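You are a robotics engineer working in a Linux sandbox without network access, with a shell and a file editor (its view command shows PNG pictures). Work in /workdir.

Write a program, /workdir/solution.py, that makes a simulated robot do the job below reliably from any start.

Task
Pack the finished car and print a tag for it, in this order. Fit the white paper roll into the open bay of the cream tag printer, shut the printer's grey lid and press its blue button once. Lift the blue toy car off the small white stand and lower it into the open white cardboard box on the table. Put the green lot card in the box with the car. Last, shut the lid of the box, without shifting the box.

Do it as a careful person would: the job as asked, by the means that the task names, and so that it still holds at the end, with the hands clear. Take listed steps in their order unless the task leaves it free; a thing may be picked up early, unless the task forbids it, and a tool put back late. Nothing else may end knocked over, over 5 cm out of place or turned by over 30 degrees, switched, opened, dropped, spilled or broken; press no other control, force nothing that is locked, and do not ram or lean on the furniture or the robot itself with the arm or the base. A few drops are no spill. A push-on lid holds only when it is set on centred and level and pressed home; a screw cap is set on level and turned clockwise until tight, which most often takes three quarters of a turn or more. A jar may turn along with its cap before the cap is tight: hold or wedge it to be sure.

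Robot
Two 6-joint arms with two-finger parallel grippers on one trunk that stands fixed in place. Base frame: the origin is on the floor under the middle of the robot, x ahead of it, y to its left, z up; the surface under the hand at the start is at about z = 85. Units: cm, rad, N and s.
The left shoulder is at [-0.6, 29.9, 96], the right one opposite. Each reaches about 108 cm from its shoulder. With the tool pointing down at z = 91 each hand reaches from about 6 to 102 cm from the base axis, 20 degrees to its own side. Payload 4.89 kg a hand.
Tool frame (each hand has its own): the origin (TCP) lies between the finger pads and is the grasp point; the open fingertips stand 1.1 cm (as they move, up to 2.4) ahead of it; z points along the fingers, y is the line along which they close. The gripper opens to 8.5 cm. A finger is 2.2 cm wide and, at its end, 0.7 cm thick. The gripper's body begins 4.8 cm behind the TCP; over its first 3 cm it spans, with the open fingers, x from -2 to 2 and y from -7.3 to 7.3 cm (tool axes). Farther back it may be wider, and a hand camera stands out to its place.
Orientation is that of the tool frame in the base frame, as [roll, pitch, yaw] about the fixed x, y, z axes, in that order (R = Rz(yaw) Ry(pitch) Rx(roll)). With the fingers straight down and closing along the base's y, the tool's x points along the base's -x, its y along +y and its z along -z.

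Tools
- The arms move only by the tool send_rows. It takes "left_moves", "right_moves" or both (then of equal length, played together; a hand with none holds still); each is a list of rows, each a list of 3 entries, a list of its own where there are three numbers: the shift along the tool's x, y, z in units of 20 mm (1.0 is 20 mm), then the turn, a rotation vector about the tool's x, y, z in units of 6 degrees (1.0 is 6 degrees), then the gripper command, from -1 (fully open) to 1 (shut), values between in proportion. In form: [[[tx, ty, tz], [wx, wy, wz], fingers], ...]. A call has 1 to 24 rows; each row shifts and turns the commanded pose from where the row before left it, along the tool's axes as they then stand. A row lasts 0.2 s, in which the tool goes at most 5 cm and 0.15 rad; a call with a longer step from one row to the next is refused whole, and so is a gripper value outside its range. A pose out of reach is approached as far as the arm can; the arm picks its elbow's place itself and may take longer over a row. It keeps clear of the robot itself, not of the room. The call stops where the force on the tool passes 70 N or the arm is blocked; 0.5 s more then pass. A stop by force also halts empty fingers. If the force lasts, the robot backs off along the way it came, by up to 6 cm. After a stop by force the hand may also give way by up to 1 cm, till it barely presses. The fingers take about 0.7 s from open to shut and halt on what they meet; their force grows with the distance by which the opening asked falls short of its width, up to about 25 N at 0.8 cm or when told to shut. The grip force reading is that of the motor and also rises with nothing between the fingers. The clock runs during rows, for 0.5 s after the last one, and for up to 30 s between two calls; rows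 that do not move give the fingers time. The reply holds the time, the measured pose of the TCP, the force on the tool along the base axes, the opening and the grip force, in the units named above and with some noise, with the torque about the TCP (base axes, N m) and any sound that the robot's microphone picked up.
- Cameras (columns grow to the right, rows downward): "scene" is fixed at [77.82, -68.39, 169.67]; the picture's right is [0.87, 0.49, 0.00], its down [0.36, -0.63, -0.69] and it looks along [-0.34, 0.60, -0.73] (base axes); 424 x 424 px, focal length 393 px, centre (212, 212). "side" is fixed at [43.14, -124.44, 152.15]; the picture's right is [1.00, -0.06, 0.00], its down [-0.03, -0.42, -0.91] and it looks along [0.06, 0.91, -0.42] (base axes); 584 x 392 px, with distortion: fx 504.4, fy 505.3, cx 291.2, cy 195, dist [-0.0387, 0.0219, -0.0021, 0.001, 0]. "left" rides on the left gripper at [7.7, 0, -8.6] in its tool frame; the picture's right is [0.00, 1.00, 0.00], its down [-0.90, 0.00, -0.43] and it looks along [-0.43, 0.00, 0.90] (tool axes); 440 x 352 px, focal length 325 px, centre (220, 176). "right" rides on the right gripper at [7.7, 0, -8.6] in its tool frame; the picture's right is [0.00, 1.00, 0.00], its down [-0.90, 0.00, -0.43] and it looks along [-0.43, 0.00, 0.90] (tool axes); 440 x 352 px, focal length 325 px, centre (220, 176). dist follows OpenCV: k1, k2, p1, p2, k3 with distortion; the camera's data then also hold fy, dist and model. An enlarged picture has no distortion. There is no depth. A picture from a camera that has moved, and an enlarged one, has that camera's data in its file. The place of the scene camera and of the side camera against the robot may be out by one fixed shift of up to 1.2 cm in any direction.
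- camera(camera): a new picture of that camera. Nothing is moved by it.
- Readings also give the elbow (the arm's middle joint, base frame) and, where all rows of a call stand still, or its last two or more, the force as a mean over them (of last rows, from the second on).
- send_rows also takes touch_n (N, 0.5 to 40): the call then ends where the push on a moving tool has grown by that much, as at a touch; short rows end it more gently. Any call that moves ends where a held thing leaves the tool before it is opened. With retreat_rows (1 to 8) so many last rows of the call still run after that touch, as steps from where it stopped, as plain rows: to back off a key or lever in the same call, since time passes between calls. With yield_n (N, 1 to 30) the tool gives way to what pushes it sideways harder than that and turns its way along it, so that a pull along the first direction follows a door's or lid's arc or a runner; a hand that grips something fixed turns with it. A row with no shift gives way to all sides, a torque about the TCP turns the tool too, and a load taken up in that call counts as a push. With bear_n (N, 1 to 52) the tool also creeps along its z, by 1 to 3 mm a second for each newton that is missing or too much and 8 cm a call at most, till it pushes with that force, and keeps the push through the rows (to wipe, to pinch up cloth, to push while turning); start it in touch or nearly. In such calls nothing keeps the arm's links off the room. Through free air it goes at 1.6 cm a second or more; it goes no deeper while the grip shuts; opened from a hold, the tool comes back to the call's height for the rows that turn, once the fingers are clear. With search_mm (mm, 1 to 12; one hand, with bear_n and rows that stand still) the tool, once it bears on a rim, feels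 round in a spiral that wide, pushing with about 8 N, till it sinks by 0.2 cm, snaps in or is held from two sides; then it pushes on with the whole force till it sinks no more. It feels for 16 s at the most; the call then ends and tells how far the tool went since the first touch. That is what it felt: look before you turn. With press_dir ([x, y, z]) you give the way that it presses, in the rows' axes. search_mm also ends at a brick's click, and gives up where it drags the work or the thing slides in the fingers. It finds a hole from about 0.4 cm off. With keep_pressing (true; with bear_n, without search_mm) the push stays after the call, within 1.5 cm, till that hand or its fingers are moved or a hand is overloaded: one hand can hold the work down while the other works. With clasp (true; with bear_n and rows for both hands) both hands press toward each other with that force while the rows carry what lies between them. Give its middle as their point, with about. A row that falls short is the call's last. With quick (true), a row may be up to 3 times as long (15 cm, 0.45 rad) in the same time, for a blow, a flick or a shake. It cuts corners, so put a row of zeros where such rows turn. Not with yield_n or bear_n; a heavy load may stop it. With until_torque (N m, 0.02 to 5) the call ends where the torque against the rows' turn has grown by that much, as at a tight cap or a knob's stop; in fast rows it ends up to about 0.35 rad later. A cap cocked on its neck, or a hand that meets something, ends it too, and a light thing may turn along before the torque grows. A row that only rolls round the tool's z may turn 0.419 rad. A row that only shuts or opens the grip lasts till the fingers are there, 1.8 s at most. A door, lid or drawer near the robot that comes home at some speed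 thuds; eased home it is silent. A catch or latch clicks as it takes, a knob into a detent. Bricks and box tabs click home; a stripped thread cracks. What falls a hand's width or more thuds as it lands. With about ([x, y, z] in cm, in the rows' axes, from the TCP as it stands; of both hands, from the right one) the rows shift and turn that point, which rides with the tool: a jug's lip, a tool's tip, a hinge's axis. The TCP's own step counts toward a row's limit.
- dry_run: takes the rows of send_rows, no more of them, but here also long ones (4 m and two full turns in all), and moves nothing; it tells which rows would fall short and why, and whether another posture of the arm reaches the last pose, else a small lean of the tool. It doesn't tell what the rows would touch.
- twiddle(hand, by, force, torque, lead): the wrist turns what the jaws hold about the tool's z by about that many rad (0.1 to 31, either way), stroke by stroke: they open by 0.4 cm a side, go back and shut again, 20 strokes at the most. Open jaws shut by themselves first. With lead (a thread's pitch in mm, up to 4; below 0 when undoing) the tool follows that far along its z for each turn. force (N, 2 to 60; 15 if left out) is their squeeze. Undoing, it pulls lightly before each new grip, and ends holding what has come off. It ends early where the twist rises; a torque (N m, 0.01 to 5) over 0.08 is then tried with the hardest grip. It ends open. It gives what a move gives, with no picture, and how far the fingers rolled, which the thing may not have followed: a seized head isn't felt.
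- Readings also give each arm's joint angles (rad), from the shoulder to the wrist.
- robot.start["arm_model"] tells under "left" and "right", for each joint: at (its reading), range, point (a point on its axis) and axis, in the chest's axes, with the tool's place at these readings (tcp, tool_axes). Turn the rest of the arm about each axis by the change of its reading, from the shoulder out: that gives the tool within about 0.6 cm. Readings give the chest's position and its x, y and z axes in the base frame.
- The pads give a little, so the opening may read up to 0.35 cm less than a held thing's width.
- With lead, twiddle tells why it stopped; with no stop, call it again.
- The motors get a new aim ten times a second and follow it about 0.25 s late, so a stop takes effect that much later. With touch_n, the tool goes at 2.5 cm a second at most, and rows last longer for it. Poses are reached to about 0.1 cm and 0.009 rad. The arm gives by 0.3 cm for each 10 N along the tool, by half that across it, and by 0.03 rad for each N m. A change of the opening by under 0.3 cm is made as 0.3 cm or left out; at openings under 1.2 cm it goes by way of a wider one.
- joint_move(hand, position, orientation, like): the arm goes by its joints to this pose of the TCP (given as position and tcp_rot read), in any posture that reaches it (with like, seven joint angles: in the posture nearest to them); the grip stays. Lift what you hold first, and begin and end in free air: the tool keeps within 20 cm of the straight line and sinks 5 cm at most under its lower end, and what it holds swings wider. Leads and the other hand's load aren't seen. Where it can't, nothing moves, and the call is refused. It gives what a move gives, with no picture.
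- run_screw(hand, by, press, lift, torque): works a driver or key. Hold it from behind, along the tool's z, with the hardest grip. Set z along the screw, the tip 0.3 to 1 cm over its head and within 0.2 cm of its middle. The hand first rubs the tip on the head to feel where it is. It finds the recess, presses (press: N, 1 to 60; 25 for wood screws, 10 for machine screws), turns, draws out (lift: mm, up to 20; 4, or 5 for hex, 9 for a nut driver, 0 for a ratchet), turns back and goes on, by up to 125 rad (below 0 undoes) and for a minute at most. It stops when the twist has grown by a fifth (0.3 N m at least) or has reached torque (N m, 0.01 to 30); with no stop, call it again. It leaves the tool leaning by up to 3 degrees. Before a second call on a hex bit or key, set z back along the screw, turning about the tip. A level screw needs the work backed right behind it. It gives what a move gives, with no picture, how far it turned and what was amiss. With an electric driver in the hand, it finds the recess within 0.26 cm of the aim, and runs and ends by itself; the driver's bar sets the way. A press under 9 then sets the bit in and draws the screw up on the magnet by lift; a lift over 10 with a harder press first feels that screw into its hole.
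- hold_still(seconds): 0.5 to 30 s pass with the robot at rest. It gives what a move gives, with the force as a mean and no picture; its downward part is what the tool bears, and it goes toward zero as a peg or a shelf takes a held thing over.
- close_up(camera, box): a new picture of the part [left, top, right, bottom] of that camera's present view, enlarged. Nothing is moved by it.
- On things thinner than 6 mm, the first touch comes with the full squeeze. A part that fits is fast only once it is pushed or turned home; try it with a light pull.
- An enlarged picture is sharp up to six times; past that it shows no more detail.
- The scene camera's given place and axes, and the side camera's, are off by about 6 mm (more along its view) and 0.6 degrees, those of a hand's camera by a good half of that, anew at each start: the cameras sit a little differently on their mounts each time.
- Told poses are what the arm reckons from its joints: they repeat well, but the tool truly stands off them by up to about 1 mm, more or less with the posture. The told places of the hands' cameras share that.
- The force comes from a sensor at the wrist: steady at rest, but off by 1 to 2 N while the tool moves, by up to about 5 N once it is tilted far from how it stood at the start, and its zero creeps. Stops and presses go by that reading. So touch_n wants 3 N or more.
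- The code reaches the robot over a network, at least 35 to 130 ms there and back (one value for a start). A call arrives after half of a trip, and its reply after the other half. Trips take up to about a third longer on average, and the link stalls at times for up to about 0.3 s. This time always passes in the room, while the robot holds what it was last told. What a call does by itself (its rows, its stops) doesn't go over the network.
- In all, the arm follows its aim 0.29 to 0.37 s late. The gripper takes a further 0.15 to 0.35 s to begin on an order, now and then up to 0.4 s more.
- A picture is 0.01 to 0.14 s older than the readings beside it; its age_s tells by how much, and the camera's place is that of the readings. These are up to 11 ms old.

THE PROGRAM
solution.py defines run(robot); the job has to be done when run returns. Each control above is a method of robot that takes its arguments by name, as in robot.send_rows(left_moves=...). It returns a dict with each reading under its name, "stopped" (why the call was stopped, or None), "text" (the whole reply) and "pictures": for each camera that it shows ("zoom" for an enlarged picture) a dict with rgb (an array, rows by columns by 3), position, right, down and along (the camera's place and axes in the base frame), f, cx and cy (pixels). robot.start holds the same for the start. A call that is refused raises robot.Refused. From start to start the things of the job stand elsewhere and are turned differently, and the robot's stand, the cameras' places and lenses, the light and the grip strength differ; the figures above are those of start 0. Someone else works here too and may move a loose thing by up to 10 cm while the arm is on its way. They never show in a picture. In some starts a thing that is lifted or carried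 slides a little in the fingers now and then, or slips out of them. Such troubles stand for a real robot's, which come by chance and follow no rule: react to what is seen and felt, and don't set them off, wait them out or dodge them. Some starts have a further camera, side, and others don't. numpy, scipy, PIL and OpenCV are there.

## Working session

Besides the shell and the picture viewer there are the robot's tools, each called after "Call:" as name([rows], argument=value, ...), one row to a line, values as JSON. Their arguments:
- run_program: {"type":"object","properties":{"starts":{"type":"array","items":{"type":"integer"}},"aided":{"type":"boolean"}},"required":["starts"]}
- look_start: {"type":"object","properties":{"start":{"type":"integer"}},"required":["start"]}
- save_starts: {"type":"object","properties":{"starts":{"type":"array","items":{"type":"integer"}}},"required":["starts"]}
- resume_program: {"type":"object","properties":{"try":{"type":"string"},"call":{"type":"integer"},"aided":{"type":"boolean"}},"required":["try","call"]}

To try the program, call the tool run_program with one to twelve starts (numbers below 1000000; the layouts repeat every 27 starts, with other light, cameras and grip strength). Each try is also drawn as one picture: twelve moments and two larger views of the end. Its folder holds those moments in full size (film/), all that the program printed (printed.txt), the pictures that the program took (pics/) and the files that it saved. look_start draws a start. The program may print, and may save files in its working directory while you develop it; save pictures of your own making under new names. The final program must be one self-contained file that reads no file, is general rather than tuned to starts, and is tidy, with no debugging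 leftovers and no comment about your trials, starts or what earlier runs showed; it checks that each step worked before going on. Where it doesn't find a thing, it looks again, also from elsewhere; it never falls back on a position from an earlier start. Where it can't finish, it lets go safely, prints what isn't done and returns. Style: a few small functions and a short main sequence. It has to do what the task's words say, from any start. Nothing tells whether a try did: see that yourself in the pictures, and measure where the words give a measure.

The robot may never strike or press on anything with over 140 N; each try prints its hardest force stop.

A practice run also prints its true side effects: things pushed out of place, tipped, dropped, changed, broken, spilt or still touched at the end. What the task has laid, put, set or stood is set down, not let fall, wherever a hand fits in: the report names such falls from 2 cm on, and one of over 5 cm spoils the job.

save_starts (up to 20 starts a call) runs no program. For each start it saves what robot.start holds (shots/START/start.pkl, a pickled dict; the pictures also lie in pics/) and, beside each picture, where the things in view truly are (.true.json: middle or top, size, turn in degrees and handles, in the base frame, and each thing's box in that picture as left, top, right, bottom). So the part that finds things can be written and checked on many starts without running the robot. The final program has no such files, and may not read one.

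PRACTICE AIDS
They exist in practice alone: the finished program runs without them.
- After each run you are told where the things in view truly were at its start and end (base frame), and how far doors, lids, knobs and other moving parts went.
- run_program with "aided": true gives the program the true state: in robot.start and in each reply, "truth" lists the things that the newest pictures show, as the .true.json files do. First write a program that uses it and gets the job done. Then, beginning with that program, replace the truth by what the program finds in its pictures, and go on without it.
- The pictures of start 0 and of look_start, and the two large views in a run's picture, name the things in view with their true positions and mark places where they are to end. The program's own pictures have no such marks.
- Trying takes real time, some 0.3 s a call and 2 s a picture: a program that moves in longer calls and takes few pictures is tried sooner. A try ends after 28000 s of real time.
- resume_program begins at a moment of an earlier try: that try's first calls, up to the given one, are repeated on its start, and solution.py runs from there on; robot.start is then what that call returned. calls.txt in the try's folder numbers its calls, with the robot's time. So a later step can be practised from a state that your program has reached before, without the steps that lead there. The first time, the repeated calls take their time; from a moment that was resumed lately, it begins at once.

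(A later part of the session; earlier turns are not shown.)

Call:
run_program(starts=[69,70,71,72,73,74,75,76,77,78,79,80], aided=true)

```text
start 69: the program ran to its end; ended at 366 s after 183 calls; force stops 0; side effects: none; picture: runs/046_start69/film.png
truly, at the start (base frame, cm): tag roll middle [47.4, -8.5, 88.0], turned 156.0 degrees; printer lid middle [94.1, -20.5, 98.4], turned to 80.0 degrees (shut 0.0, open 105.0); print button middle [82.5, -23.9, 93.5], slid to -0.0 (shut 0.0, open 0.3); toy car middle [63.7, 39.2, 91.5], turned -35.0 degrees; toy box middle [46.4, 22.1, 89.3], turned -89.0 degrees; lot card middle [43.9, -32.0, 91.7], turned -90.0 degrees; box lid middle [53.0, 22.2, 99.8], turned to 100.0 degrees (shut 0.0, open 150.0); direction switch middle [66.5, -6.5, 103.9], slid to -0.5 (shut -0.5, open 0.5); cordless screwdriver middle [68.5, -6.5, 97.5], turned -90.0 degrees; start button middle [66.9, 11.5, 88.7], slid to -0.0 (shut 0.0, open 0.3); car roof middle [61.0, 21.4, 85.3], turned -80.0 degrees; stop button middle [66.9, 5.5, 88.7], slid to -0.0 (shut 0.0, open 0.3); front right wheel middle [57.9, 37.3, 89.7], turned to 0.0 degrees (shut 0.0, open 360.0); front left wheel middle [63.9, 33.1, 89.7], turned to 0.0 degrees (shut 0.0, open 360.0); spare screw middle [58.9, -2.5, 85.8], turned -70.0 degrees; car roof middle [64.7, 40.6, 94.1], turned -35.0 degrees
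truly, at the end (base frame, cm): tag roll middle [89.3, -20.5, 89.2], turned -179.0 degrees; printer lid middle [90.1, -20.5, 93.9], turned to -0.0 degrees (shut 0.0, open 105.0); print button middle [82.5, -23.9, 93.5], slid to -0.0 (shut 0.0, open 0.3); toy car middle [45.8, 21.9, 88.9], turned -180.0 degrees; toy box middle [46.3, 22.1, 89.3], turned -89.0 degrees; lot card middle [50.0, 22.3, 88.9], turned 90.0 degrees; box lid middle [45.7, 22.1, 93.6], turned to -0.0 degrees (shut 0.0, open 150.0); tape measure middle [44.0, -32.0, 88.3], turned -90.0 degrees; bench scale tare button middle [59.9, -49.0, 86.9], slid to -0.0 (shut 0.0, open 0.2); front left wheel middle [42.1, 26.8, 87.1], turned to 11.2 degrees (shut 0.0, open 360.0); car roof middle [45.8, 20.2, 91.5], turned -180.0 degrees; roof screw middle [45.8, 19.5, 91.6], turned -180.0 degrees
truly, parts that move: printer lid turns from 0 (shut) to 105 (open) degrees: 80 at the start, -0 to 80 on the way, -0 at the end; print button slides from 0 (shut) to 3 (open) mm: -0 at the start, -0 to 2.5 on the way, -0 at the end; box lid turns from 0 (shut) to 150 (open) degrees: 100 at the start, -0 to 100.4 on the way, -0 at the end; direction switch slides from -5 (shut) to 5 (open) mm: -5 at the start, -5 to -5 on the way, -5 at the end; start button slides from 0 (shut) to 3 (open) mm: -0 at the start, -0 to -0 on the way, -0 at the end; stop button slides from 0 (shut) to 3 (open) mm: -0 at the start, -0 to -0 on the way, -0 at the end; front right wheel turns from 0 (shut) to 360 (open) degrees: 0 at the start, -0.1 to 0 on the way, -0.1 at the end; front left wheel turns from 0 (shut) to 360 (open) degrees: 0 at the start, 0 to 11.3 on the way, 11.2 at the end
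183 All done.

start 70: the program ran to its end; ended at 379 s after 182 calls; force stops 0; side effects: none; picture: runs/046_start70/film.png
truly, at the start (base frame, cm): tag roll middle [45.6, -26.8, 88.0], turned 129.0 degrees; printer roll bay top [84.4, -25.5, 86.4], turned -90.0 degrees; printer lid middle [89.1, -25.5, 98.4], turned to 80.0 degrees (shut 0.0, open 105.0); print button middle [77.5, -28.9, 93.5], slid to -0.0 (shut 0.0, open 0.3); toy car middle [58.7, 34.2, 91.5], turned -35.0 degrees; toy box middle [38.9, 12.9, 89.3], turned -117.0 degrees; lot card middle [38.9, -37.0, 91.7], turned -90.0 degrees; box lid middle [44.8, 9.9, 99.8], turned to 100.0 degrees (shut 0.0, open 150.0); direction switch middle [61.5, -11.5, 103.9], slid to -0.5 (shut -0.5, open 0.5); start button middle [61.9, 6.5, 88.7], slid to -0.0 (shut 0.0, open 0.3); bonnet screw middle [56.8, 31.5, 92.3], turned -35.0 degrees; cordless screwdriver middle [63.5, -11.5, 97.5], turned -90.0 degrees; car roof middle [56.0, 16.4, 85.3], turned -80.0 degrees; stop button middle [61.9, 0.5, 88.7], slid to -0.0 (shut 0.0, open 0.3); front left wheel middle [58.9, 28.1, 89.7], turned to 0.0 degrees (shut 0.0, open 360.0); front right wheel middle [52.9, 32.3, 89.7], turned to 0.0 degrees (shut 0.0, open 360.0)
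truly, at the end (base frame, cm): tag roll middle [84.0, -25.5, 89.3], turned 180.0 degrees; printer lid middle [85.1, -25.5, 93.9], turned to -0.0 degrees (shut 0.0, open 105.0); print button middle [77.5, -28.9, 93.5], slid to -0.0 (shut 0.0, open 0.3); toy car middle [38.4, 13.0, 88.9], turned 152.0 degrees; toy box middle [38.9, 12.9, 89.3], turned -117.0 degrees; lot card middle [42.3, 11.2, 89.0], turned 62.0 degrees; box lid middle [38.3, 13.2, 93.6], turned to -0.0 degrees (shut 0.0, open 150.0); tape measure middle [39.0, -37.0, 88.3], turned -90.0 degrees; bench scale tare button middle [54.9, -54.0, 86.9], slid to -0.0 (shut 0.0, open 0.2); bench scale middle [63.5, -48.5, 85.9], turned -90.0 degrees
truly, parts that move: printer lid turns from 0 (shut) to 105 (open) degrees: 80 at the start, -0 to 80 on the way, -0 at the end; print button slides from 0 (shut) to 3 (open) mm: -0 at the start, -0 to 2.4 on the way, -0 at the end; box lid turns from 0 (shut) to 150 (open) degrees: 100 at the start, -0 to 100.5 on the way, -0 at the end; direction switch slides from -5 (shut) to 5 (open) mm: -5 at the start, -5 to -5 on the way, -5 at the end; start button slides from 0 (shut) to 3 (open) mm: -0 at the start, -0 to -0 on the way, -0 at the end; stop button slides from 0 (shut) to 3 (open) mm: -0 at the start, -0 to -0 on the way, -0 at the end; front left wheel turns from 0 (shut) to 360 (open) degrees: 0 at the start, 0 to 9.3 on the way, 9.1 at the end; front right wheel turns from 0 (shut) to 360 (open) degrees: 0 at the start, -0.3 to 0 on the way, -0.3 at the end
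182 All done.

start 71: the program ran to its end; ended at 366 s after 180 calls; force stops 0; side effects: none; picture: runs/046_start71/film.png
truly, at the start (base frame, cm): tag roll middle [48.0, -8.7, 88.0], turned 62.0 degrees; printer lid middle [94.1, -25.5, 98.4], turned to 80.0 degrees (shut 0.0, open 105.0); print button middle [82.5, -28.9, 93.5], slid to -0.0 (shut 0.0, open 0.3); toy car middle [63.7, 34.2, 91.5], turned -35.0 degrees; toy box middle [43.7, 9.8, 89.3], turned -6.0 degrees; lot card middle [43.9, -37.0, 91.7], turned -90.0 degrees; box lid middle [44.3, 16.4, 99.8], turned to 100.0 degrees (shut 0.0, open 150.0); cordless screwdriver middle [68.5, -11.5, 97.5], turned -90.0 degrees; tape measure middle [44.0, -37.0, 88.3], turned -90.0 degrees; spare wheel middle [60.7, -25.3, 86.0], turned -47.0 degrees; spare wheel middle [60.8, -21.5, 86.0], turned -82.0 degrees; parts tray middle [62.5, -24.5, 86.8], turned -88.0 degrees; spare wheel middle [64.3, -23.1, 86.0], turned -58.0 degrees; spare wheel middle [64.1, -27.2, 86.0], turned -71.0 degrees; spare screw middle [58.0, -10.6, 85.8], turned -130.0 degrees; parts tray middle [58.2, -10.0, 86.2], turned -92.0 degrees
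truly, at the end (base frame, cm): tag roll middle [89.3, -25.7, 89.2], turned -180.0 degrees; printer lid middle [90.1, -25.5, 93.9], turned to -0.0 degrees (shut 0.0, open 105.0); print button middle [82.5, -28.9, 93.5], slid to -0.0 (shut 0.0, open 0.3); toy car middle [43.6, 9.0, 88.9], turned -97.0 degrees; toy box middle [43.7, 9.5, 89.3], turned -6.0 degrees; lot card middle [43.9, 13.2, 88.9], turned -6.0 degrees; box lid middle [43.6, 8.9, 93.6], turned to -0.0 degrees (shut 0.0, open 150.0); tape measure middle [44.0, -37.0, 88.3], turned -90.0 degrees; bench scale tare button middle [59.9, -54.0, 86.9], slid to -0.0 (shut 0.0, open 0.2); bench scale middle [68.5, -48.5, 85.9], turned -90.0 degrees
truly, parts that move: printer lid turns from 0 (shut) to 105 (open) degrees: 80 at the start, -0 to 80 on the way, -0 at the end; print button slides from 0 (shut) to 3 (open) mm: -0 at the start, -0 to 2.5 on the way, -0 at the end; box lid turns from 0 (shut) to 150 (open) degrees: 100 at the start, -0 to 100.7 on the way, -0 at the end; direction switch slides from -5 (shut) to 5 (open) mm: -5 at the start, -5 to -5 on the way, -5 at the end; bench scale tare button slides from 0 (shut) to 2 (open) mm: -0 at the start, -0 to -0 on the way, -0 at the end; lamp switch turns from -12 (shut) to 12 (open) degrees: -12 at the start, -12 to -12 on the way, -12 at the end; stop button slides from 0 (shut) to 3 (open) mm: -0 at the start, -0 to -0 on the way, -0 at the end; start button slides from 0 (shut) to 3 (open) mm: -0 at the start, -0 to -0 on the way, -0 at the end
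180 All done.

start 72: the program ran to its end; ended at 386 s after 186 calls; force stops 0; side effects: none; picture: runs/046_start72/film.png
truly, at the start (base frame, cm): tag roll middle [38.7, -23.2, 88.0], turned -170.0 degrees; printer roll bay top [89.4, -25.5, 86.4], turned -90.0 degrees; printer lid middle [94.1, -25.5, 98.4], turned to 80.0 degrees (shut 0.0, open 105.0); print button middle [82.5, -28.9, 93.5], slid to -0.0 (shut 0.0, open 0.3); toy car middle [63.7, 34.2, 91.5], turned -35.0 degrees; toy box middle [43.5, 4.1, 89.3], turned 106.0 degrees; lot card middle [44.0, -37.0, 91.7], turned -90.0 degrees; box lid middle [37.2, 2.3, 99.8], turned to 100.0 degrees (shut 0.0, open 150.0); bonnet screw middle [61.8, 31.5, 92.3], turned -35.0 degrees; car roof middle [64.7, 35.6, 94.1], turned -35.0 degrees; tape measure middle [44.0, -37.0, 88.3], turned -90.0 degrees; front left wheel middle [63.9, 28.1, 89.7], turned to 0.0 degrees (shut 0.0, open 360.0); roof screw middle [65.1, 36.2, 94.2], turned -35.0 degrees; front right wheel middle [57.9, 32.3, 89.7], turned to 0.0 degrees (shut 0.0, open 360.0); car roof middle [61.0, 16.5, 85.3], turned -80.0 degrees; start button middle [66.9, 6.5, 88.7], slid to -0.0 (shut 0.0, open 0.3)
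truly, at the end (base frame, cm): tag roll middle [89.6, -25.4, 89.2], turned 179.0 degrees; printer lid middle [90.1, -25.5, 93.9], turned to -0.0 degrees (shut 0.0, open 105.0); print button middle [82.5, -28.9, 93.5], slid to -0.0 (shut 0.0, open 0.3); toy car middle [44.0, 4.1, 88.9], turned -163.0 degrees; toy box middle [43.6, 4.1, 89.3], turned 106.0 degrees; lot card middle [39.9, 2.9, 88.9], turned 107.0 degrees; box lid middle [44.2, 4.3, 93.6], turned to -0.0 degrees (shut 0.0, open 150.0); tape measure middle [44.0, -37.0, 88.3], turned -90.0 degrees; bench scale tare button middle [59.9, -54.0, 86.9], slid to -0.0 (shut 0.0, open 0.2); bench scale middle [68.5, -48.5, 85.9], turned -90.0 degrees
truly, parts that move: printer lid turns from 0 (shut) to 105 (open) degrees: 80 at the start, -0 to 80 on the way, -0 at the end; print button slides from 0 (shut) to 3 (open) mm: -0 at the start, -0 to 2.4 on the way, -0 at the end; box lid turns from 0 (shut) to 150 (open) degrees: 100 at the start, -0 to 100.4 on the way, -0 at the end; front left wheel turns from 0 (shut) to 360 (open) degrees: 0 at the start, 0 to 0.2 on the way, 0.2 at the end; front right wheel turns from 0 (shut) to 360 (open) degrees: 0 at the start, -0.1 to 0.7 on the way, 0.7 at the end; start button slides from 0 (shut) to 3 (open) mm: -0 at the start, -0 to -0 on the way, -0 at the end; bench scale tare button slides from 0 (shut) to 2 (open) mm: -0 at the start, -0 to -0 on the way, -0 at the end; direction switch slides from -5 (shut) to 5 (open) mm: -5 at the start, -5 to -5 on the way, -5 at the end
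186 All done.

start 73: the program ran to its end; ended at 377 s after 181 calls; force stops 0; side effects: none; picture: runs/046_start73/film.png
truly, at the start (base frame, cm): tag roll middle [33.5, -13.9, 88.0], turned 159.0 degrees; printer lid middle [89.1, -25.5, 98.4], turned to 80.0 degrees (shut 0.0, open 105.0); print button middle [77.5, -28.9, 93.5], slid to -0.0 (shut 0.0, open 0.3); toy car middle [58.7, 34.2, 91.5], turned -35.0 degrees; toy box middle [39.7, 9.0, 89.3], turned 46.0 degrees; lot card middle [38.9, -37.0, 91.7], turned -90.0 degrees; box lid middle [34.9, 13.6, 99.8], turned to 100.0 degrees (shut 0.0, open 150.0); direction switch middle [61.5, -11.5, 103.9], slid to -0.5 (shut -0.5, open 0.5); tape measure middle [39.0, -37.0, 88.3], turned -90.0 degrees; cordless screwdriver middle [63.5, -11.5, 97.5], turned -90.0 degrees
truly, at the end (base frame, cm): tag roll middle [84.2, -25.7, 89.2], turned -179.0 degrees; printer lid middle [85.1, -25.5, 93.9], turned to -0.0 degrees (shut 0.0, open 105.0); print button middle [77.5, -28.9, 93.5], slid to -0.0 (shut 0.0, open 0.3); toy car middle [40.2, 8.7, 88.9], turned 136.0 degrees; toy box middle [39.8, 8.9, 89.3], turned 46.0 degrees; lot card middle [37.0, 11.5, 88.9], turned 46.0 degrees; box lid middle [40.2, 8.5, 93.6], turned to -0.0 degrees (shut 0.0, open 150.0); tape measure middle [39.0, -37.0, 88.3], turned -90.0 degrees; bench scale tare button middle [54.9, -54.0, 86.9], slid to -0.0 (shut 0.0, open 0.2); bench scale middle [63.5, -48.5, 85.9], turned -90.0 degrees
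truly, parts that move: printer lid turns from 0 (shut) to 105 (open) degrees: 80 at the start, -0 to 80 on the way, -0 at the end; print button slides from 0 (shut) to 3 (open) mm: -0 at the start, -0 to 2.4 on the way, -0 at the end; box lid turns from 0 (shut) to 150 (open) degrees: 100 at the start, -0 to 100.6 on the way, -0 at the end; direction switch slides from -5 (shut) to 5 (open) mm: -5 at the start, -5 to -5 on the way, -5 at the end; front left wheel turns from 0 (shut) to 360 (open) degrees: 0 at the start, 0 to 0.2 on the way, 0.2 at the end; front right wheel turns from 0 (shut) to 360 (open) degrees: 0 at the start, 0 to 1.5 on the way, 1.5 at the end; start button slides from 0 (shut) to 3 (open) mm: -0 at the start, -0 to -0 on the way, -0 at the end; rear right wheel turns from 0 (shut) to 360 (open) degrees: 0 at the start, 0 to 0.8 on the way, 0.8 at the end
181 All done.

start 74: the program ran to its end; ended at 376 s after 186 calls; force stops 0; side effects: none; picture: runs/046_start74/film.png
truly, at the start (base frame, cm): tag roll middle [47.7, -19.6, 88.0], turned 33.0 degrees; printer lid middle [89.1, -20.5, 98.4], turned to 80.0 degrees (shut 0.0, open 105.0); print button middle [77.5, -23.9, 93.5], slid to -0.0 (shut 0.0, open 0.3); toy car middle [58.7, 39.2, 91.5], turned -35.0 degrees; toy box middle [41.3, 14.9, 89.3], turned 87.0 degrees; lot card middle [39.0, -32.0, 91.7], turned -90.0 degrees; box lid middle [34.7, 15.3, 99.8], turned to 100.0 degrees (shut 0.0, open 150.0); direction switch middle [61.6, -6.5, 103.9], slid to -0.5 (shut -0.5, open 0.5); cordless screwdriver middle [63.5, -6.5, 97.5], turned -90.0 degrees; tape measure middle [39.0, -32.0, 88.3], turned -90.0 degrees; spare wheel middle [55.7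, -20.3, 86.0], turned -47.0 degrees; spare wheel middle [59.1, -22.2, 86.0], turned -71.0 degrees; parts tray middle [57.5, -19.5, 86.8], turned -88.0 degrees; spare wheel middle [55.8, -16.5, 86.0], turned -82.0 degrees; spare wheel middle [59.3, -18.1, 86.0], turned -58.0 degrees; bench scale middle [63.5, -43.5, 85.9], turned -90.0 degrees
truly, at the end (base frame, cm): tag roll middle [84.6, -20.6, 89.3], turned 0.0 degrees; printer lid middle [85.1, -20.5, 93.9], turned to -0.0 degrees (shut 0.0, open 105.0); print button middle [77.5, -23.9, 93.5], slid to -0.0 (shut 0.0, open 0.3); toy car middle [42.2, 14.6, 88.9], turned 177.0 degrees; toy box middle [41.6, 14.9, 89.3], turned 87.0 degrees; lot card middle [38.0, 15.1, 88.8], turned 87.0 degrees; box lid middle [42.2, 14.8, 93.6], turned to -0.0 degrees (shut 0.0, open 150.0); bench scale tare button middle [54.9, -49.0, 86.9], slid to -0.0 (shut 0.0, open 0.2); tape measure middle [39.0, -32.0, 88.3], turned -90.0 degrees; bench scale middle [63.5, -43.5, 85.9], turned -90.0 degrees
truly, parts that move: printer lid turns from 0 (shut) to 105 (open) degrees: 80 at the start, -0 to 80 on the way, -0 at the end; print button slides from 0 (shut) to 3 (open) mm: -0 at the start, -0 to 2.5 on the way, -0 at the end; box lid turns from 0 (shut) to 150 (open) degrees: 100 at the start, -0 to 101.5 on the way, -0 at the end; direction switch slides from -5 (shut) to 5 (open) mm: -5 at the start, -5 to -5 on the way, -5 at the end; rear left wheel turns from 0 (shut) to 360 (open) degrees: 0 at the start, -0.1 to 0 on the way, -0.1 at the end; front left wheel turns from 0 (shut) to 360 (open) degrees: 0 at the start, 0 to 0 on the way, -0 at the end; bench scale tare button slides from 0 (shut) to 2 (open) mm: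 -0 at the start, -0 to -0 on the way, -0 at the end; lamp switch turns from -12 (shut) to 12 (open) degrees: -12 at the start, -12 to -12 on the way, -12 at the end
186 All done.

start 75: the program ran to its end; ended at 410 s after 191 calls; force stops 0; side effects: none; picture: runs/046_start75/film.png
truly, at the start (base frame, cm): tag roll middle [44.6, -15.9, 88.0], turned -38.0 degrees; printer lid middle [89.1, -30.5, 98.4], turned to 80.0 degrees (shut 0.0, open 105.0); print button middle [77.5, -33.9, 93.5], slid to -0.0 (shut 0.0, open 0.3); toy car middle [58.7, 29.2, 91.5], turned -35.0 degrees; toy box middle [39.5, 12.5, 89.3], turned 115.0 degrees; lot card middle [39.0, -42.0, 91.7], turned -90.0 degrees; box lid middle [33.5, 9.7, 99.8], turned to 100.0 degrees (shut 0.0, open 150.0); bonnet screw middle [56.8, 26.5, 92.3], turned -35.0 degrees; car roof middle [59.7, 30.6, 94.1], turned -35.0 degrees; front right wheel middle [52.9, 27.3, 89.7], turned to 0.0 degrees (shut 0.0, open 360.0); roof screw middle [60.1, 31.2, 94.2], turned -35.0 degrees; front left wheel middle [58.9, 23.1, 89.7], turned to 0.0 degrees (shut 0.0, open 360.0); cordless screwdriver middle [63.5, -16.5, 97.5], turned -90.0 degrees; car roof middle [56.0, 11.5, 85.3], turned -80.0 degrees; start button middle [61.9, 1.5, 88.7], slid to -0.0 (shut 0.0, open 0.3); rear right wheel middle [58.6, 35.5, 89.7], turned to 0.0 degrees (shut 0.0, open 360.0)
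truly, at the end (base frame, cm): tag roll middle [84.3, -30.6, 89.2], turned 0.0 degrees; printer lid middle [85.1, -30.5, 93.9], turned to -0.0 degrees (shut 0.0, open 105.0); print button middle [77.5, -33.9, 93.5], slid to -0.0 (shut 0.0, open 0.3); toy car middle [40.3, 12.5, 88.9], turned -154.0 degrees; toy box middle [39.7, 12.6, 89.3], turned 115.0 degrees; lot card middle [36.3, 11.1, 88.9], turned 116.0 degrees; box lid middle [40.2, 12.8, 93.6], turned to -0.0 degrees (shut 0.0, open 150.0); tape measure middle [39.0, -42.0, 88.3], turned -90.0 degrees; bench scale tare button middle [54.9, -59.0, 86.9], slid to -0.0 (shut 0.0, open 0.2); bench scale middle [63.5, -53.5, 85.9], turned -90.0 degrees; spare wheel middle [55.7, -30.3, 86.0], turned -47.0 degrees; spare wheel middle [59.1, -32.2, 86.0], turned -71.0 degrees; car roof middle [43.2, 86.1, 93.3], turned -90.0 degrees; rear left wheel middle [47.2, 82.4, 89.4], turned to 0.1 degrees (shut 0.0, open 360.0)
truly, parts that move: printer lid turns from 0 (shut) to 105 (open) degrees: 80 at the start, -0 to 80 on the way, -0 at the end; print button slides from 0 (shut) to 3 (open) mm: -0 at the start, -0 to 2.4 on the way, -0 at the end; box lid turns from 0 (shut) to 150 (open) degrees: 100 at the start, -0 to 100.8 on the way, -0 at the end; front right wheel turns from 0 (shut) to 360 (open) degrees: 0 at the start, 0 to 8.9 on the way, 8.8 at the end; front left wheel turns from 0 (shut) to 360 (open) degrees: 0 at the start, -0.5 to 0.1 on the way, -0.3 at the end; start button slides from 0 (shut) to 3 (open) mm: -0 at the start, -0 to -0 on the way, -0 at the end; rear right wheel turns from 0 (shut) to 360 (open) degrees: 0 at the start, -0.7 to 0.1 on the way, -0.5 at the end; rear left wheel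 turns from 0 (shut) to 360 (open) degrees: 0 at the start, -0.5 to 0.1 on the way, 0.1 at the end
191 All done.

start 76: the program ran to its end; ended at 376 s after 180 calls; force stops 0; side effects: none; picture: runs/046_start76/film.png
truly, at the start (base frame, cm): tag roll middle [35.9, -18.5, 88.0], turned 50.0 degrees; printer lid middle [89.1, -30.5, 98.4], turned to 80.0 degrees (shut 0.0, open 105.0); print button middle [77.5, -33.9, 93.5], slid to -0.0 (shut 0.0, open 0.3); toy car middle [58.7, 29.2, 91.5], turned -35.0 degrees; toy box middle [38.1, 2.2, 89.3], turned 10.0 degrees; lot card middle [38.9, -42.0, 91.7], turned -90.0 degrees; box lid middle [36.9, 8.7, 99.8], turned to 100.0 degrees (shut 0.0, open 150.0); direction switch middle [61.5, -16.5, 103.9], slid to -0.5 (shut -0.5, open 0.5); cordless screwdriver middle [63.5, -16.5, 97.5], turned -90.0 degrees; tape measure middle [39.0, -42.0, 88.3], turned -90.0 degrees; spare wheel middle [55.7, -30.3, 86.0], turned -47.0 degrees; parts tray middle [57.5, -29.5, 86.8], turned -88.0 degrees; spare wheel middle [59.1, -32.2, 86.0], turned -71.0 degrees; spare wheel middle [55.8, -26.5, 86.0], turned -82.0 degrees; spare wheel middle [59.3, -28.1, 86.0], turned -58.0 degrees; start button middle [61.9, 1.5, 88.7], slid to -0.0 (shut 0.0, open 0.3)
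truly, at the end (base frame, cm): tag roll middle [84.2, -30.3, 89.3], turned 180.0 degrees; printer lid middle [85.1, -30.5, 93.9], turned to -0.0 degrees (shut 0.0, open 105.0); print button middle [77.5, -33.9, 93.5], slid to -0.0 (shut 0.0, open 0.3); toy car middle [38.1, 1.5, 88.9], turned -81.0 degrees; toy box middle [38.2, 2.0, 89.3], turned 10.0 degrees; lot card middle [37.4, 5.7, 89.0], turned 9.0 degrees; box lid middle [38.3, 1.4, 93.6], turned to -0.0 degrees (shut 0.0, open 150.0); tape measure middle [39.0, -42.0, 88.3], turned -90.0 degrees; bench scale tare button middle [54.9, -59.0, 86.9], slid to -0.0 (shut 0.0, open 0.2); bench scale middle [63.5, -53.5, 85.9], turned -90.0 degrees; spare wheel middle [55.7, -30.3, 86.0], turned -47.0 degrees; car roof middle [43.2, 86.1, 93.3], turned -90.0 degrees; spare wheel middle [59.1, -32.2, 86.0], turned -71.0 degrees; rear left wheel middle [47.2, 82.4, 89.4], turned to 0.1 degrees (shut 0.0, open 360.0)
truly, parts that move: printer lid turns from 0 (shut) to 105 (open) degrees: 80 at the start, -0 to 80 on the way, -0 at the end; print button slides from 0 (shut) to 3 (open) mm: -0 at the start, -0 to 2.3 on the way, -0 at the end; box lid turns from 0 (shut) to 150 (open) degrees: 100 at the start, -0 to 100.6 on the way, -0 at the end; direction switch slides from -5 (shut) to 5 (open) mm: -5 at the start, -5 to -5 on the way, -5 at the end; start button slides from 0 (shut) to 3 (open) mm: -0 at the start, -0 to -0 on the way, -0 at the end; front right wheel turns from 0 (shut) to 360 (open) degrees: 0 at the start, 0 to 0.2 on the way, 0.2 at the end; front left wheel turns from 0 (shut) to 360 (open) degrees: 0 at the start, 0 to 6.5 on the way, 6.5 at the end; rear left wheel turns from 0 (shut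) to 360 (open) degrees: 0 at the start, -0.6 to 0.1 on the way, 0.1 at the end
180 All done.

start 77: the program ran to its end; ended at 390 s after 184 calls; force stops 0; side effects: none; picture: runs/046_start77/film.png
truly, at the start (base frame, cm): tag roll middle [37.8, -28.0, 88.0], turned -61.0 degrees; printer roll bay top [84.4, -25.5, 86.4], turned -90.0 degrees; printer lid middle [89.1, -25.5, 98.4], turned to 80.0 degrees (shut 0.0, open 105.0); print button middle [77.5, -28.9, 93.5], slid to -0.0 (shut 0.0, open 0.3); toy car middle [58.7, 34.2, 91.5], turned -35.0 degrees; toy box middle [41.7, 10.5, 89.3], turned -95.0 degrees; lot card middle [39.0, -37.0, 91.7], turned -90.0 degrees; box lid middle [48.3, 9.9, 99.8], turned to 100.0 degrees (shut 0.0, open 150.0); direction switch middle [61.6, -11.5, 103.9], slid to -0.5 (shut -0.5, open 0.5); bonnet screw middle [56.8, 31.5, 92.3], turned -35.0 degrees; car roof middle [56.0, 16.5, 85.3], turned -80.0 degrees; front left wheel middle [58.9, 28.1, 89.7], turned to 0.0 degrees (shut 0.0, open 360.0); start button middle [61.9, 6.5, 88.7], slid to -0.0 (shut 0.0, open 0.3); front right wheel middle [52.9, 32.3, 89.7], turned to 0.0 degrees (shut 0.0, open 360.0); car roof middle [59.7, 35.6, 94.1], turned -35.0 degrees; roof screw middle [60.1, 36.2, 94.2], turned -35.0 degrees
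truly, at the end (base frame, cm): tag roll middle [84.0, -25.4, 89.3], turned 0.0 degrees; printer lid middle [85.1, -25.5, 93.9], turned to -0.0 degrees (shut 0.0, open 105.0); print button middle [77.5, -28.9, 93.5], slid to -0.0 (shut 0.0, open 0.3); toy car middle [41.0, 10.6, 88.9], turned 174.0 degrees; toy box middle [41.4, 10.5, 89.3], turned -96.0 degrees; lot card middle [45.2, 10.1, 88.9], turned 84.0 degrees; box lid middle [40.9, 10.6, 93.6], turned to -0.0 degrees (shut 0.0, open 150.0); tape measure middle [39.0, -37.0, 88.3], turned -90.0 degrees; bench scale tare button middle [54.9, -54.0, 86.9], slid to -0.0 (shut 0.0, open 0.2); bench scale middle [63.5, -48.5, 85.9], turned -90.0 degrees
truly, parts that move: printer lid turns from 0 (shut) to 105 (open) degrees: 80 at the start, -0 to 80 on the way, -0 at the end; print button slides from 0 (shut) to 3 (open) mm: -0 at the start, -0 to 2.3 on the way, -0 at the end; box lid turns from 0 (shut) to 150 (open) degrees: 100 at the start, -0 to 101.1 on the way, -0 at the end; direction switch slides from -5 (shut) to 5 (open) mm: -5 at the start, -5 to -5 on the way, -5 at the end; front left wheel turns from 0 (shut) to 360 (open) degrees: 0 at the start, -0.7 to 0.6 on the way, 0.5 at the end; start button slides from 0 (shut) to 3 (open) mm: -0 at the start, -0 to -0 on the way, -0 at the end; front right wheel turns from 0 (shut) to 360 (open) degrees: 0 at the start, -0.1 to 0.5 on the way, 0.4 at the end; rear left wheel turns from 0 (shut) to 360 (open) degrees: 0 at the start, -0.9 to 0 on the way, -0.1 at the end
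184 All done.

start 78: the program ran to its end; ended at 468 s after 224 calls; force stops 0; side effects: none; picture: runs/046_start78/film.png
truly, at the start (base frame, cm): tag roll middle [39.4, -13.5, 88.0], turned 17.0 degrees; printer lid middle [89.1, -30.5, 98.4], turned to 80.0 degrees (shut 0.0, open 105.0); print button middle [77.5, -33.9, 93.5], slid to -0.0 (shut 0.0, open 0.3); toy car middle [58.7, 29.2, 91.5], turned -35.0 degrees; toy box middle [35.5, 2.8, 89.3], turned 71.0 degrees; lot card middle [39.0, -42.0, 91.7], turned -90.0 degrees; box lid middle [29.3, 5.0, 99.8], turned to 100.0 degrees (shut 0.0, open 150.0); bonnet screw middle [56.8, 26.5, 92.3], turned -35.0 degrees; car roof middle [59.7, 30.6, 94.1], turned -35.0 degrees; front right wheel middle [52.9, 27.3, 89.7], turned to 0.0 degrees (shut 0.0, open 360.0); roof screw middle [60.1, 31.2, 94.2], turned -35.0 degrees; front left wheel middle [58.9, 23.1, 89.7], turned to 0.0 degrees (shut 0.0, open 360.0); cordless screwdriver middle [63.5, -16.5, 97.5], turned -90.0 degrees; car roof middle [56.0, 11.5, 85.3], turned -80.0 degrees; tape measure middle [39.0, -42.0, 88.3], turned -90.0 degrees; start button middle [61.9, 1.5, 88.7], slid to -0.0 (shut 0.0, open 0.3)
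truly, at the end (base frame, cm): tag roll middle [84.0, -30.4, 89.3], turned 0.0 degrees; printer lid middle [85.1, -30.5, 93.9], turned to -0.0 degrees (shut 0.0, open 105.0); print button middle [77.5, -33.9, 93.5], slid to -0.0 (shut 0.0, open 0.3); toy car middle [36.1, 2.5, 88.9], turned 161.0 degrees; toy box middle [35.7, 2.7, 89.3], turned 71.0 degrees; lot card middle [32.2, 4.1, 88.9], turned 71.0 degrees; box lid middle [36.2, 2.5, 93.6], turned to -0.0 degrees (shut 0.0, open 150.0); tape measure middle [39.0, -42.0, 88.3], turned -90.0 degrees; bench scale tare button middle [54.9, -59.0, 86.9], slid to -0.0 (shut 0.0, open 0.2); bench scale middle [63.5, -53.5, 85.9], turned -90.0 degrees; spare wheel middle [55.7, -30.3, 86.0], turned -47.0 degrees; spare wheel middle [59.1, -32.2, 86.0], turned -71.0 degrees; car roof middle [43.2, 86.1, 93.3], turned -90.0 degrees
truly, parts that move: printer lid turns from 0 (shut) to 105 (open) degrees: 80 at the start, -0 to 80 on the way, -0 at the end; print button slides from 0 (shut) to 3 (open) mm: -0 at the start, -0 to 3 on the way, -0 at the end; box lid turns from 0 (shut) to 150 (open) degrees: 100 at the start, -0 to 100.4 on the way, -0 at the end; front right wheel turns from 0 (shut) to 360 (open) degrees: 0 at the start, 0 to 7.1 on the way, 7.1 at the end; front left wheel turns from 0 (shut) to 360 (open) degrees: 0 at the start, 0 to 0.1 on the way, 0.1 at the end; start button slides from 0 (shut) to 3 (open) mm: -0 at the start, -0 to -0 on the way, -0 at the end; rear left wheel turns from 0 (shut) to 360 (open) degrees: 0 at the start, 0 to 0.1 on the way, -0 at the end; direction switch slides from -5 (shut) to 5 (open) mm: -5 at the start, -5 to -5 on the way, -5 at the end
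32 Trouble: the roll is no longer in sight
224 All done.

start 79: the program ran to its end; ended at 379 s after 188 calls; force stops 0; side effects: none; picture: runs/046_start79/film.png
truly, at the start (base frame, cm): tag roll middle [42.5, -9.9, 88.0], turned -11.0 degrees; printer lid middle [89.1, -20.5, 98.4], turned to 80.0 degrees (shut 0.0, open 105.0); print button middle [77.5, -23.9, 93.5], slid to -0.0 (shut 0.0, open 0.3); toy car middle [58.7, 39.2, 91.5], turned -35.0 degrees; toy box middle [42.0, 28.8, 89.3], turned -80.0 degrees; lot card middle [38.9, -32.0, 91.7], turned -90.0 degrees; box lid middle [48.5, 30.0, 99.8], turned to 100.0 degrees (shut 0.0, open 150.0); bonnet screw middle [56.8, 36.5, 92.3], turned -35.0 degrees; car roof middle [59.7, 40.6, 94.1], turned -35.0 degrees; roof screw middle [60.1, 41.2, 94.2], turned -35.0 degrees; front left wheel middle [58.9, 33.1, 89.7], turned to 0.0 degrees (shut 0.0, open 360.0); front right wheel middle [52.9, 37.3, 89.7], turned to 0.0 degrees (shut 0.0, open 360.0); direction switch middle [61.5, -6.5, 103.9], slid to -0.5 (shut -0.5, open 0.5); car roof middle [56.0, 21.4, 85.3], turned -80.0 degrees; start button middle [61.9, 11.5, 88.7], slid to -0.0 (shut 0.0, open 0.3); stop button middle [61.9, 5.5, 88.7], slid to -0.0 (shut 0.0, open 0.3)
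truly, at the end (base frame, cm): tag roll middle [84.4, -20.7, 89.3], turned 0.0 degrees; printer lid middle [85.1, -20.5, 93.9], turned to -0.0 degrees (shut 0.0, open 105.0); print button middle [77.5, -23.9, 93.5], slid to -0.0 (shut 0.0, open 0.3); toy car middle [41.4, 29.4, 88.9], turned 12.0 degrees; toy box middle [41.9, 28.8, 89.3], turned -80.0 degrees; lot card middle [45.7, 29.2, 88.9], turned 101.0 degrees; box lid middle [41.4, 28.7, 93.6], turned to -0.0 degrees (shut 0.0, open 150.0); car roof middle [41.0, 31.1, 91.5], turned 12.0 degrees; bench scale tare button middle [54.9, -49.0, 86.9], slid to -0.0 (shut 0.0, open 0.2); rear left wheel middle [43.9, 35.1, 87.1], turned to -0.2 degrees (shut 0.0, open 360.0); tape measure middle [39.0, -32.0, 88.3], turned -90.0 degrees; bench scale middle [63.5, -43.5, 85.9], turned -90.0 degrees; front left wheel middle [45.9, 25.3, 87.1], turned to -0.3 degrees (shut 0.0, open 360.0)
truly, parts that move: printer lid turns from 0 (shut) to 105 (open) degrees: 80 at the start, -0 to 80 on the way, -0 at the end; print button slides from 0 (shut) to 3 (open) mm: -0 at the start, -0 to 2.3 on the way, -0 at the end; box lid turns from 0 (shut) to 150 (open) degrees: 100 at the start, -0 to 100.5 on the way, -0 at the end; front left wheel turns from 0 (shut) to 360 (open) degrees: 0 at the start, -0.3 to 0 on the way, -0.3 at the end; front right wheel turns from 0 (shut) to 360 (open) degrees: 0 at the start, 0 to 9.7 on the way, 9.6 at the end; direction switch slides from -5 (shut) to 5 (open) mm: -5 at the start, -5 to -5 on the way, -5 at the end; start button slides from 0 (shut) to 3 (open) mm: -0 at the start, -0 to -0 on the way, -0 at the end; stop button slides from 0 (shut) to 3 (open) mm: -0 at the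 start, -0 to -0 on the way, -0 at the end
188 All done.

start 80: the program ran to its end; ended at 420 s after 206 calls; force stops 0; side effects: none; picture: runs/046_start80/film.png
truly, at the start (base frame, cm): tag roll middle [35.3, -22.8, 88.0], turned -6.0 degrees; printer lid middle [89.1, -25.5, 98.4], turned to 80.0 degrees (shut 0.0, open 105.0); print button middle [77.5, -28.9, 93.5], slid to -0.0 (shut 0.0, open 0.3); toy car middle [58.7, 34.2, 91.5], turned -35.0 degrees; toy box middle [35.9, -3.3, 89.3], turned 111.0 degrees; lot card middle [39.0, -37.0, 91.7], turned -90.0 degrees; box lid middle [29.8, -5.7, 99.8], turned to 100.0 degrees (shut 0.0, open 150.0); direction switch middle [61.6, -11.5, 103.9], slid to -0.5 (shut -0.5, open 0.5); cordless screwdriver middle [63.5, -11.5, 97.5], turned -90.0 degrees; tape measure middle [39.0, -37.0, 88.3], turned -90.0 degrees; spare wheel middle [55.7, -25.3, 86.0], turned -47.0 degrees; parts tray middle [57.5, -24.5, 86.8], turned -88.0 degrees; spare wheel middle [55.8, -21.5, 86.0], turned -82.0 degrees; spare wheel middle [59.1, -27.2, 86.0], turned -71.0 degrees; spare wheel middle [59.3, -23.1, 86.0], turned -58.0 degrees; spare screw middle [53.0, -10.6, 85.8], turned -130.0 degrees
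truly, at the end (base frame, cm): tag roll middle [84.6, -25.6, 89.2], turned 1.0 degrees; printer lid middle [85.1, -25.5, 93.9], turned to -0.0 degrees (shut 0.0, open 105.0); print button middle [77.5, -28.9, 93.5], slid to -0.0 (shut 0.0, open 0.3); toy car middle [36.7, -3.1, 88.9], turned -158.0 degrees; toy box middle [36.1, -3.2, 89.3], turned 112.0 degrees; lot card middle [32.7, -4.5, 88.9], turned 112.0 degrees; box lid middle [36.7, -3.0, 93.6], turned to -0.0 degrees (shut 0.0, open 150.0); tape measure middle [39.0, -37.0, 88.3], turned -90.0 degrees; bench scale tare button middle [54.9, -54.0, 86.9], slid to -0.0 (shut 0.0, open 0.2); bench scale middle [63.5, -48.5, 85.9], turned -90.0 degrees
truly, parts that move: printer lid turns from 0 (shut) to 105 (open) degrees: 80 at the start, -0 to 80 on the way, -0 at the end; print button slides from 0 (shut) to 3 (open) mm: -0 at the start, -0 to 2.4 on the way, -0 at the end; box lid turns from 0 (shut) to 150 (open) degrees: 100 at the start, -0 to 100.4 on the way, -0 at the end; direction switch slides from -5 (shut) to 5 (open) mm: -5 at the start, -5 to -5 on the way, -5 at the end; rear left wheel turns from 0 (shut) to 360 (open) degrees: 0 at the start, 0 to 0.2 on the way, 0.2 at the end; front left wheel turns from 0 (shut) to 360 (open) degrees: 0 at the start, 0 to 0.3 on the way, 0.3 at the end; bench scale tare button slides from 0 (shut) to 2 (open) mm: -0 at the start, -0 to -0 on the way, -0 at the end; front right wheel turns from 0 (shut) to 360 (open) degrees: 0 at the start, 0 to 11.1 on the way, 11.1 at the end
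206 All done.
```

```bash
cd /workdir && python3 dev/margins.py 042 043 044 045 046 | cut -c1-190; awk '/== load_roll/{f=1} /== shut_printer/{f=0} f' runs/046_start78/log.txt | cut -c1-170 | grep -v DRY | head -40
```

```text
FALSE check card             n=3 med 0.32 worst 0.87@045/16 0.32@045/16 0.29@045/16 | err
FALSE find box               n=1 med 0.23 worst 0.23@046/80 | err
FALSE find card              n=1 med 0.16 worst 0.16@044/68 | err
FALSE find lying             n=23 med 0.32 worst 0.46@042/50 0.39@042/52 0.38@046/77 | err
check box                    n=336 med 0.69 worst 0.51@042/44 0.51@046/72 0.53@042/44 | err 0.45@045/23 0.38@044/60
check car                    n=96 med 0.60 worst 0.51@042/44 0.52@044/66 0.53@046/79 | err 0.49@042/52 0.47@042/52
check card                   n=109 med 0.85 worst 0.46@045/68 0.47@045/68 0.47@045/68 | err 1.16@045/68 0.93@045/68
check printer                n=198 med 0.73 worst 0.48@044/65 0.49@043/46 0.49@043/49 | err 0.27@042/51 0.26@043/51
check roll                   n=109 med 0.78 worst 0.07@044/59 0.10@046/75 0.14@042/48 | err 2.89@042/48 0.34@045/23
find box                     n=48 med 0.57 worst 0.39@045/16 0.44@046/80 0.45@042/43 | err 0.50@042/51 0.49@043/51
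find car load_roll           n=48 med 0.75 worst 0.70@043/56 0.70@046/71 0.70@046/72 | err 0.46@044/60 0.41@045/1
find car pack_car            n=48 med 0.79 worst 0.68@046/72 0.69@044/57 0.69@046/70 | err 0.36@045/16 0.34@043/51
find card                    n=99 med 0.72 worst 0.59@045/68 0.60@044/57 0.60@044/57 | err 0.55@046/69 0.55@046/69
find lying                   n=28 med 0.31 worst 0.27@044/65 0.27@046/69 0.28@042/44 | err 0.86@042/45 0.70@044/65
find printer                 n=48 med 0.71 worst 0.65@044/60 0.66@044/59 0.66@044/68 | err 0.55@043/51 0.49@044/65
find roll                    n=51 med 0.76 worst 0.50@042/51 0.50@043/51 0.56@042/46 | err 0.52@044/65 0.46@042/51
find screwdriver             n=48 med 0.44 worst 0.36@043/49 0.37@046/80 0.38@046/75 | err 1.02@042/47 0.92@046/69
lower_into_box box           n=180 med 0.53 worst 0.37@042/44 0.37@046/76 0.38@044/64 | err 0.77@044/62 0.68@046/69
reseat car                   n=48 med 0.45 worst 0.37@044/68 0.37@046/79 0.38@042/49 | err 0.76@042/52 0.75@046/79
reseat card                  n=43 med 0.60 worst 0.45@042/42 0.47@044/60 0.47@044/65 | err 0.62@042/45 0.45@044/60
reseat roll                  n=48 med 0.53 worst 0.34@042/47 0.37@045/14 0.38@044/63 | err 0.34@044/61 0.25@045/8
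share blue shut_box          n=44 low 0.00@042/42 0.00@042/43 high 0.00@046/79 0.00@046/80
share green pack_card        n=46 low 0.07@046/73 0.08@044/60 high 0.17@045/23 0.35@045/1
share pale load_roll         n=48 low 1.00@042/42 1.00@042/43 high 1.00@046/79 1.00@046/80
share pale print_tag         n=48 low 0.71@042/42 0.71@042/43 high 1.00@043/54 1.00@046/77
share pale shut_box          n=44 low 0.99@042/43 0.99@043/56 high 1.00@046/79 1.00@046/80
share pale shut_printer      n=48 low 0.00@042/42 0.00@042/43 high 0.00@046/79 0.00@046/80
short load_roll              n=48 low 0.96@044/58 0.97@045/23 high 1.15@045/68 1.19@044/67
short pack_car               n=48 low 0.84@046/79 0.86@044/61 high 1.88@042/52 1.91@044/59
short pack_card              n=45 low 0.01@046/75 0.02@042/45 high 1.04@045/14 1.04@045/14
short print_tag              n=48 low 0.21@045/1 0.29@044/64 high 0.63@042/49 0.68@044/67
short shut_box               n=60 low 0.91@043/54 0.91@044/66 high 5.68@045/23 5.81@045/23
short shut_printer           n=48 low 0.85@042/42 0.85@045/1 high 1.02@046/72 1.17@044/67
[2] == load_roll t 0.0 cpu 0.9
[22] find roll q 0.75 at [ 39.33 -13.44  91.28] 0 err [-0.07  0.06  0.28] 0.0
[22] find lying q 0.32 at [ 39.18 -13.49  87.98] 177 err [-0.21  0.08 -0.02] -20.0
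[22] find printer q 0.71 at [ 77.34 -33.66  94.14] -0 err [-0.16  0.24  0.24] -0.1
[22] find car q 0.75 at [59.57 30.5  94.24] 55 err [-0.31  0.03  0.04] -0.3
[22] find card q 0.77 at [ 39.03 -41.81  91.79] 90 err [-0.19  0.03  0.09] 0.2
[22] find box q 0.67 at [30.24  4.67 93.7 ] 71 err [ 0.06 -0.02 -0.  ] -0.2
[22] find card q 0.77 at [ 39.03 -41.81  91.79] 90 err [-0.19  0.03  0.09] 0.2
[22] find screwdriver q 0.41 at [ 63.49 -16.14 105.  ] 0 err [-0.01  0.36  0.  ] 0.0
[24] check (other 0.00) printer q 0.77 at [ 77.48 -33.88  94.06] 0 err [-0.02  0.02  0.16] 0.2
[26] room 9 of 13 2.54
[30] check (other 0.00) roll q 0.84 at [ 39.41 -13.54  90.93] 0 err [ 0.01 -0.04 -0.07] 0.0
[31] t=54.8 TRUTH tag roll [37.5, -22.1, 88.0] by 8.8 yaw 17.0 tilt 0 now None
[32] lost roll 0.05500968144490169 0.17935457137914804
[32] PRINT Trouble: the roll is no longer in sight
[43] check (other 0.00) printer q 0.78 at [ 77.5  -33.88  94.06] 0 err [0.   0.02 0.16] 0.2
[43] share pale 0.0
[45] check (other 0.00) printer q 0.77 at [ 77.49 -33.87  94.02] 0 err [-0.01  0.03  0.12] 0.2
[66] find roll q 0.69 at [ 37.5  -22.    91.08] 0 err [-0.    0.1   0.08] 0.0
[66] find lying q 0.30 at [ 37.42 -21.74  87.98] 78 err [ 0.03  0.37 -0.02] 60.6
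[67] room 13 of 13 7.25
[71] check (other 0.00) roll q 0.81 at [ 37.51 -22.16  90.94] 0 err [ 0.01 -0.06 -0.06] 0.0
[73] check (other 0.00) roll q 0.68 at [ 37.55 -22.12  90.92] 0 err [ 0.05 -0.02 -0.08] 0.0
[76] t=134.0 SEAT tag roll left [-0.   -0.01  2.49] z 88.4 tilt 0 w 5.81 
[76] room 36 of 36 6.2
[82] reseat roll q 0.56 by [-0.02  0.   -0.01] pivot -0.1 middle err [-0.02 -0.06 -0.01] tilt 45 true 45
[86] t=158.0 SEAT tag roll right [0.03 0.   2.81] z 98.0 tilt 45 w 6.01 
[93] t=179.0 send_rows stopped=stopped in row 16 (right hand): TOUCH [] w=8.51,6.01
[93] touch short 1.06
[95] t=182.1 TRUTH tag roll [84.0, -30.4, 89.3] by 47.3 yaw 0.0 tilt 90 now None
[99] check (other 0.00) printer q 0.78 at [ 77.5  -33.86  94.05] 0 err [0.   0.04 0.15] 0.1
[99] share pale 1.0
```

```bash
cd /workdir && cat dev/build.sh; dev/build.sh final; head -20 solution.py; grep -n "#" solution.py; grep -n "open(\|print(\|truth\|pickle\|import " solution.py; awk '{ if (length($0)>140) print FILENAME": "FNR": "length($0) }' solution.py; python3 -m pyflakes solution.py 2>&1 | head; cp -r src old/src046
```

```text
#!/bin/bash
# usage: build.sh [final]
cd /workdir
if [ "$1" = final ]; then cat src/*.py > solution.py; else cat src/*.py dev/tail.py > solution.py; fi
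python3 -m py_compile solution.py && wc -l solution.py
982 solution.py
from collections import namedtuple
from contextlib import suppress
from itertools import cycle

import cv2
import numpy as np
from scipy.spatial.transform import Rotation, Slerp

# Poses are 4x4 matrices in the base frame; lengths are in cm and angles in degrees.


def shift(x=0.0, y=0.0, z=0.0):
    pose = np.eye(4)
    pose[:3, 3] = x, y, z
    return pose


def turn(axis, degrees):
    pose = np.eye(4)
    pose[:3, :3] = Rotation.from_euler(axis, degrees, degrees=True).as_matrix()
9:# Poses are 4x4 matrices in the base frame; lengths are in cm and angles in degrees.
239:# A shape's patch has its colour, and so has its origin, which lies at one of its heights. It looks the same after a
240:# turn by its period. Step and spread set the search for it, and least is the support that it needs. The origins: on the
241:# roll's top face or in its middle, on the printer's button, the car's roof, the card's middle and the box's hinge.
343:# What a hand holds, its pose in the tool's frame and its width between the fingers.
540:# Sets of spots (x, y toward the hand's own side, pitch) at which a hand looks to survey the table.
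627:# The tool's pose, from the middle of the lying roll, as the right hand holds it by its end faces.
780:# How a thing goes into the box: its pose at a station, the stations (y, z, lean) in the box's frame on its way in and on
781:# the hand's way out, the opening that lets it go, and the slants to the box from which the other hand can watch.
831:# The card's pose in the frame of the tool that pinches the middle of a long edge.
1:from collections import namedtuple
2:from contextlib import suppress
3:from itertools import cycle
5:import cv2
6:import numpy as np
7:from scipy.spatial.transform import Rotation, Slerp
963:            print("Trouble:", trouble)
981:        print("Trouble:", trouble)
982:    print("Not done: " + "; ".join(step[0] for step in steps) if steps else "All done.")
solution.py: 245: 141
solution.py: 252: 142
solution.py: 261: 145
solution.py: 270: 141
solution.py: 662: 143
solution.py: 666: 141
solution.py: 799: 145
solution.py: 880: 141
python3.13: No module named pyflakes
```

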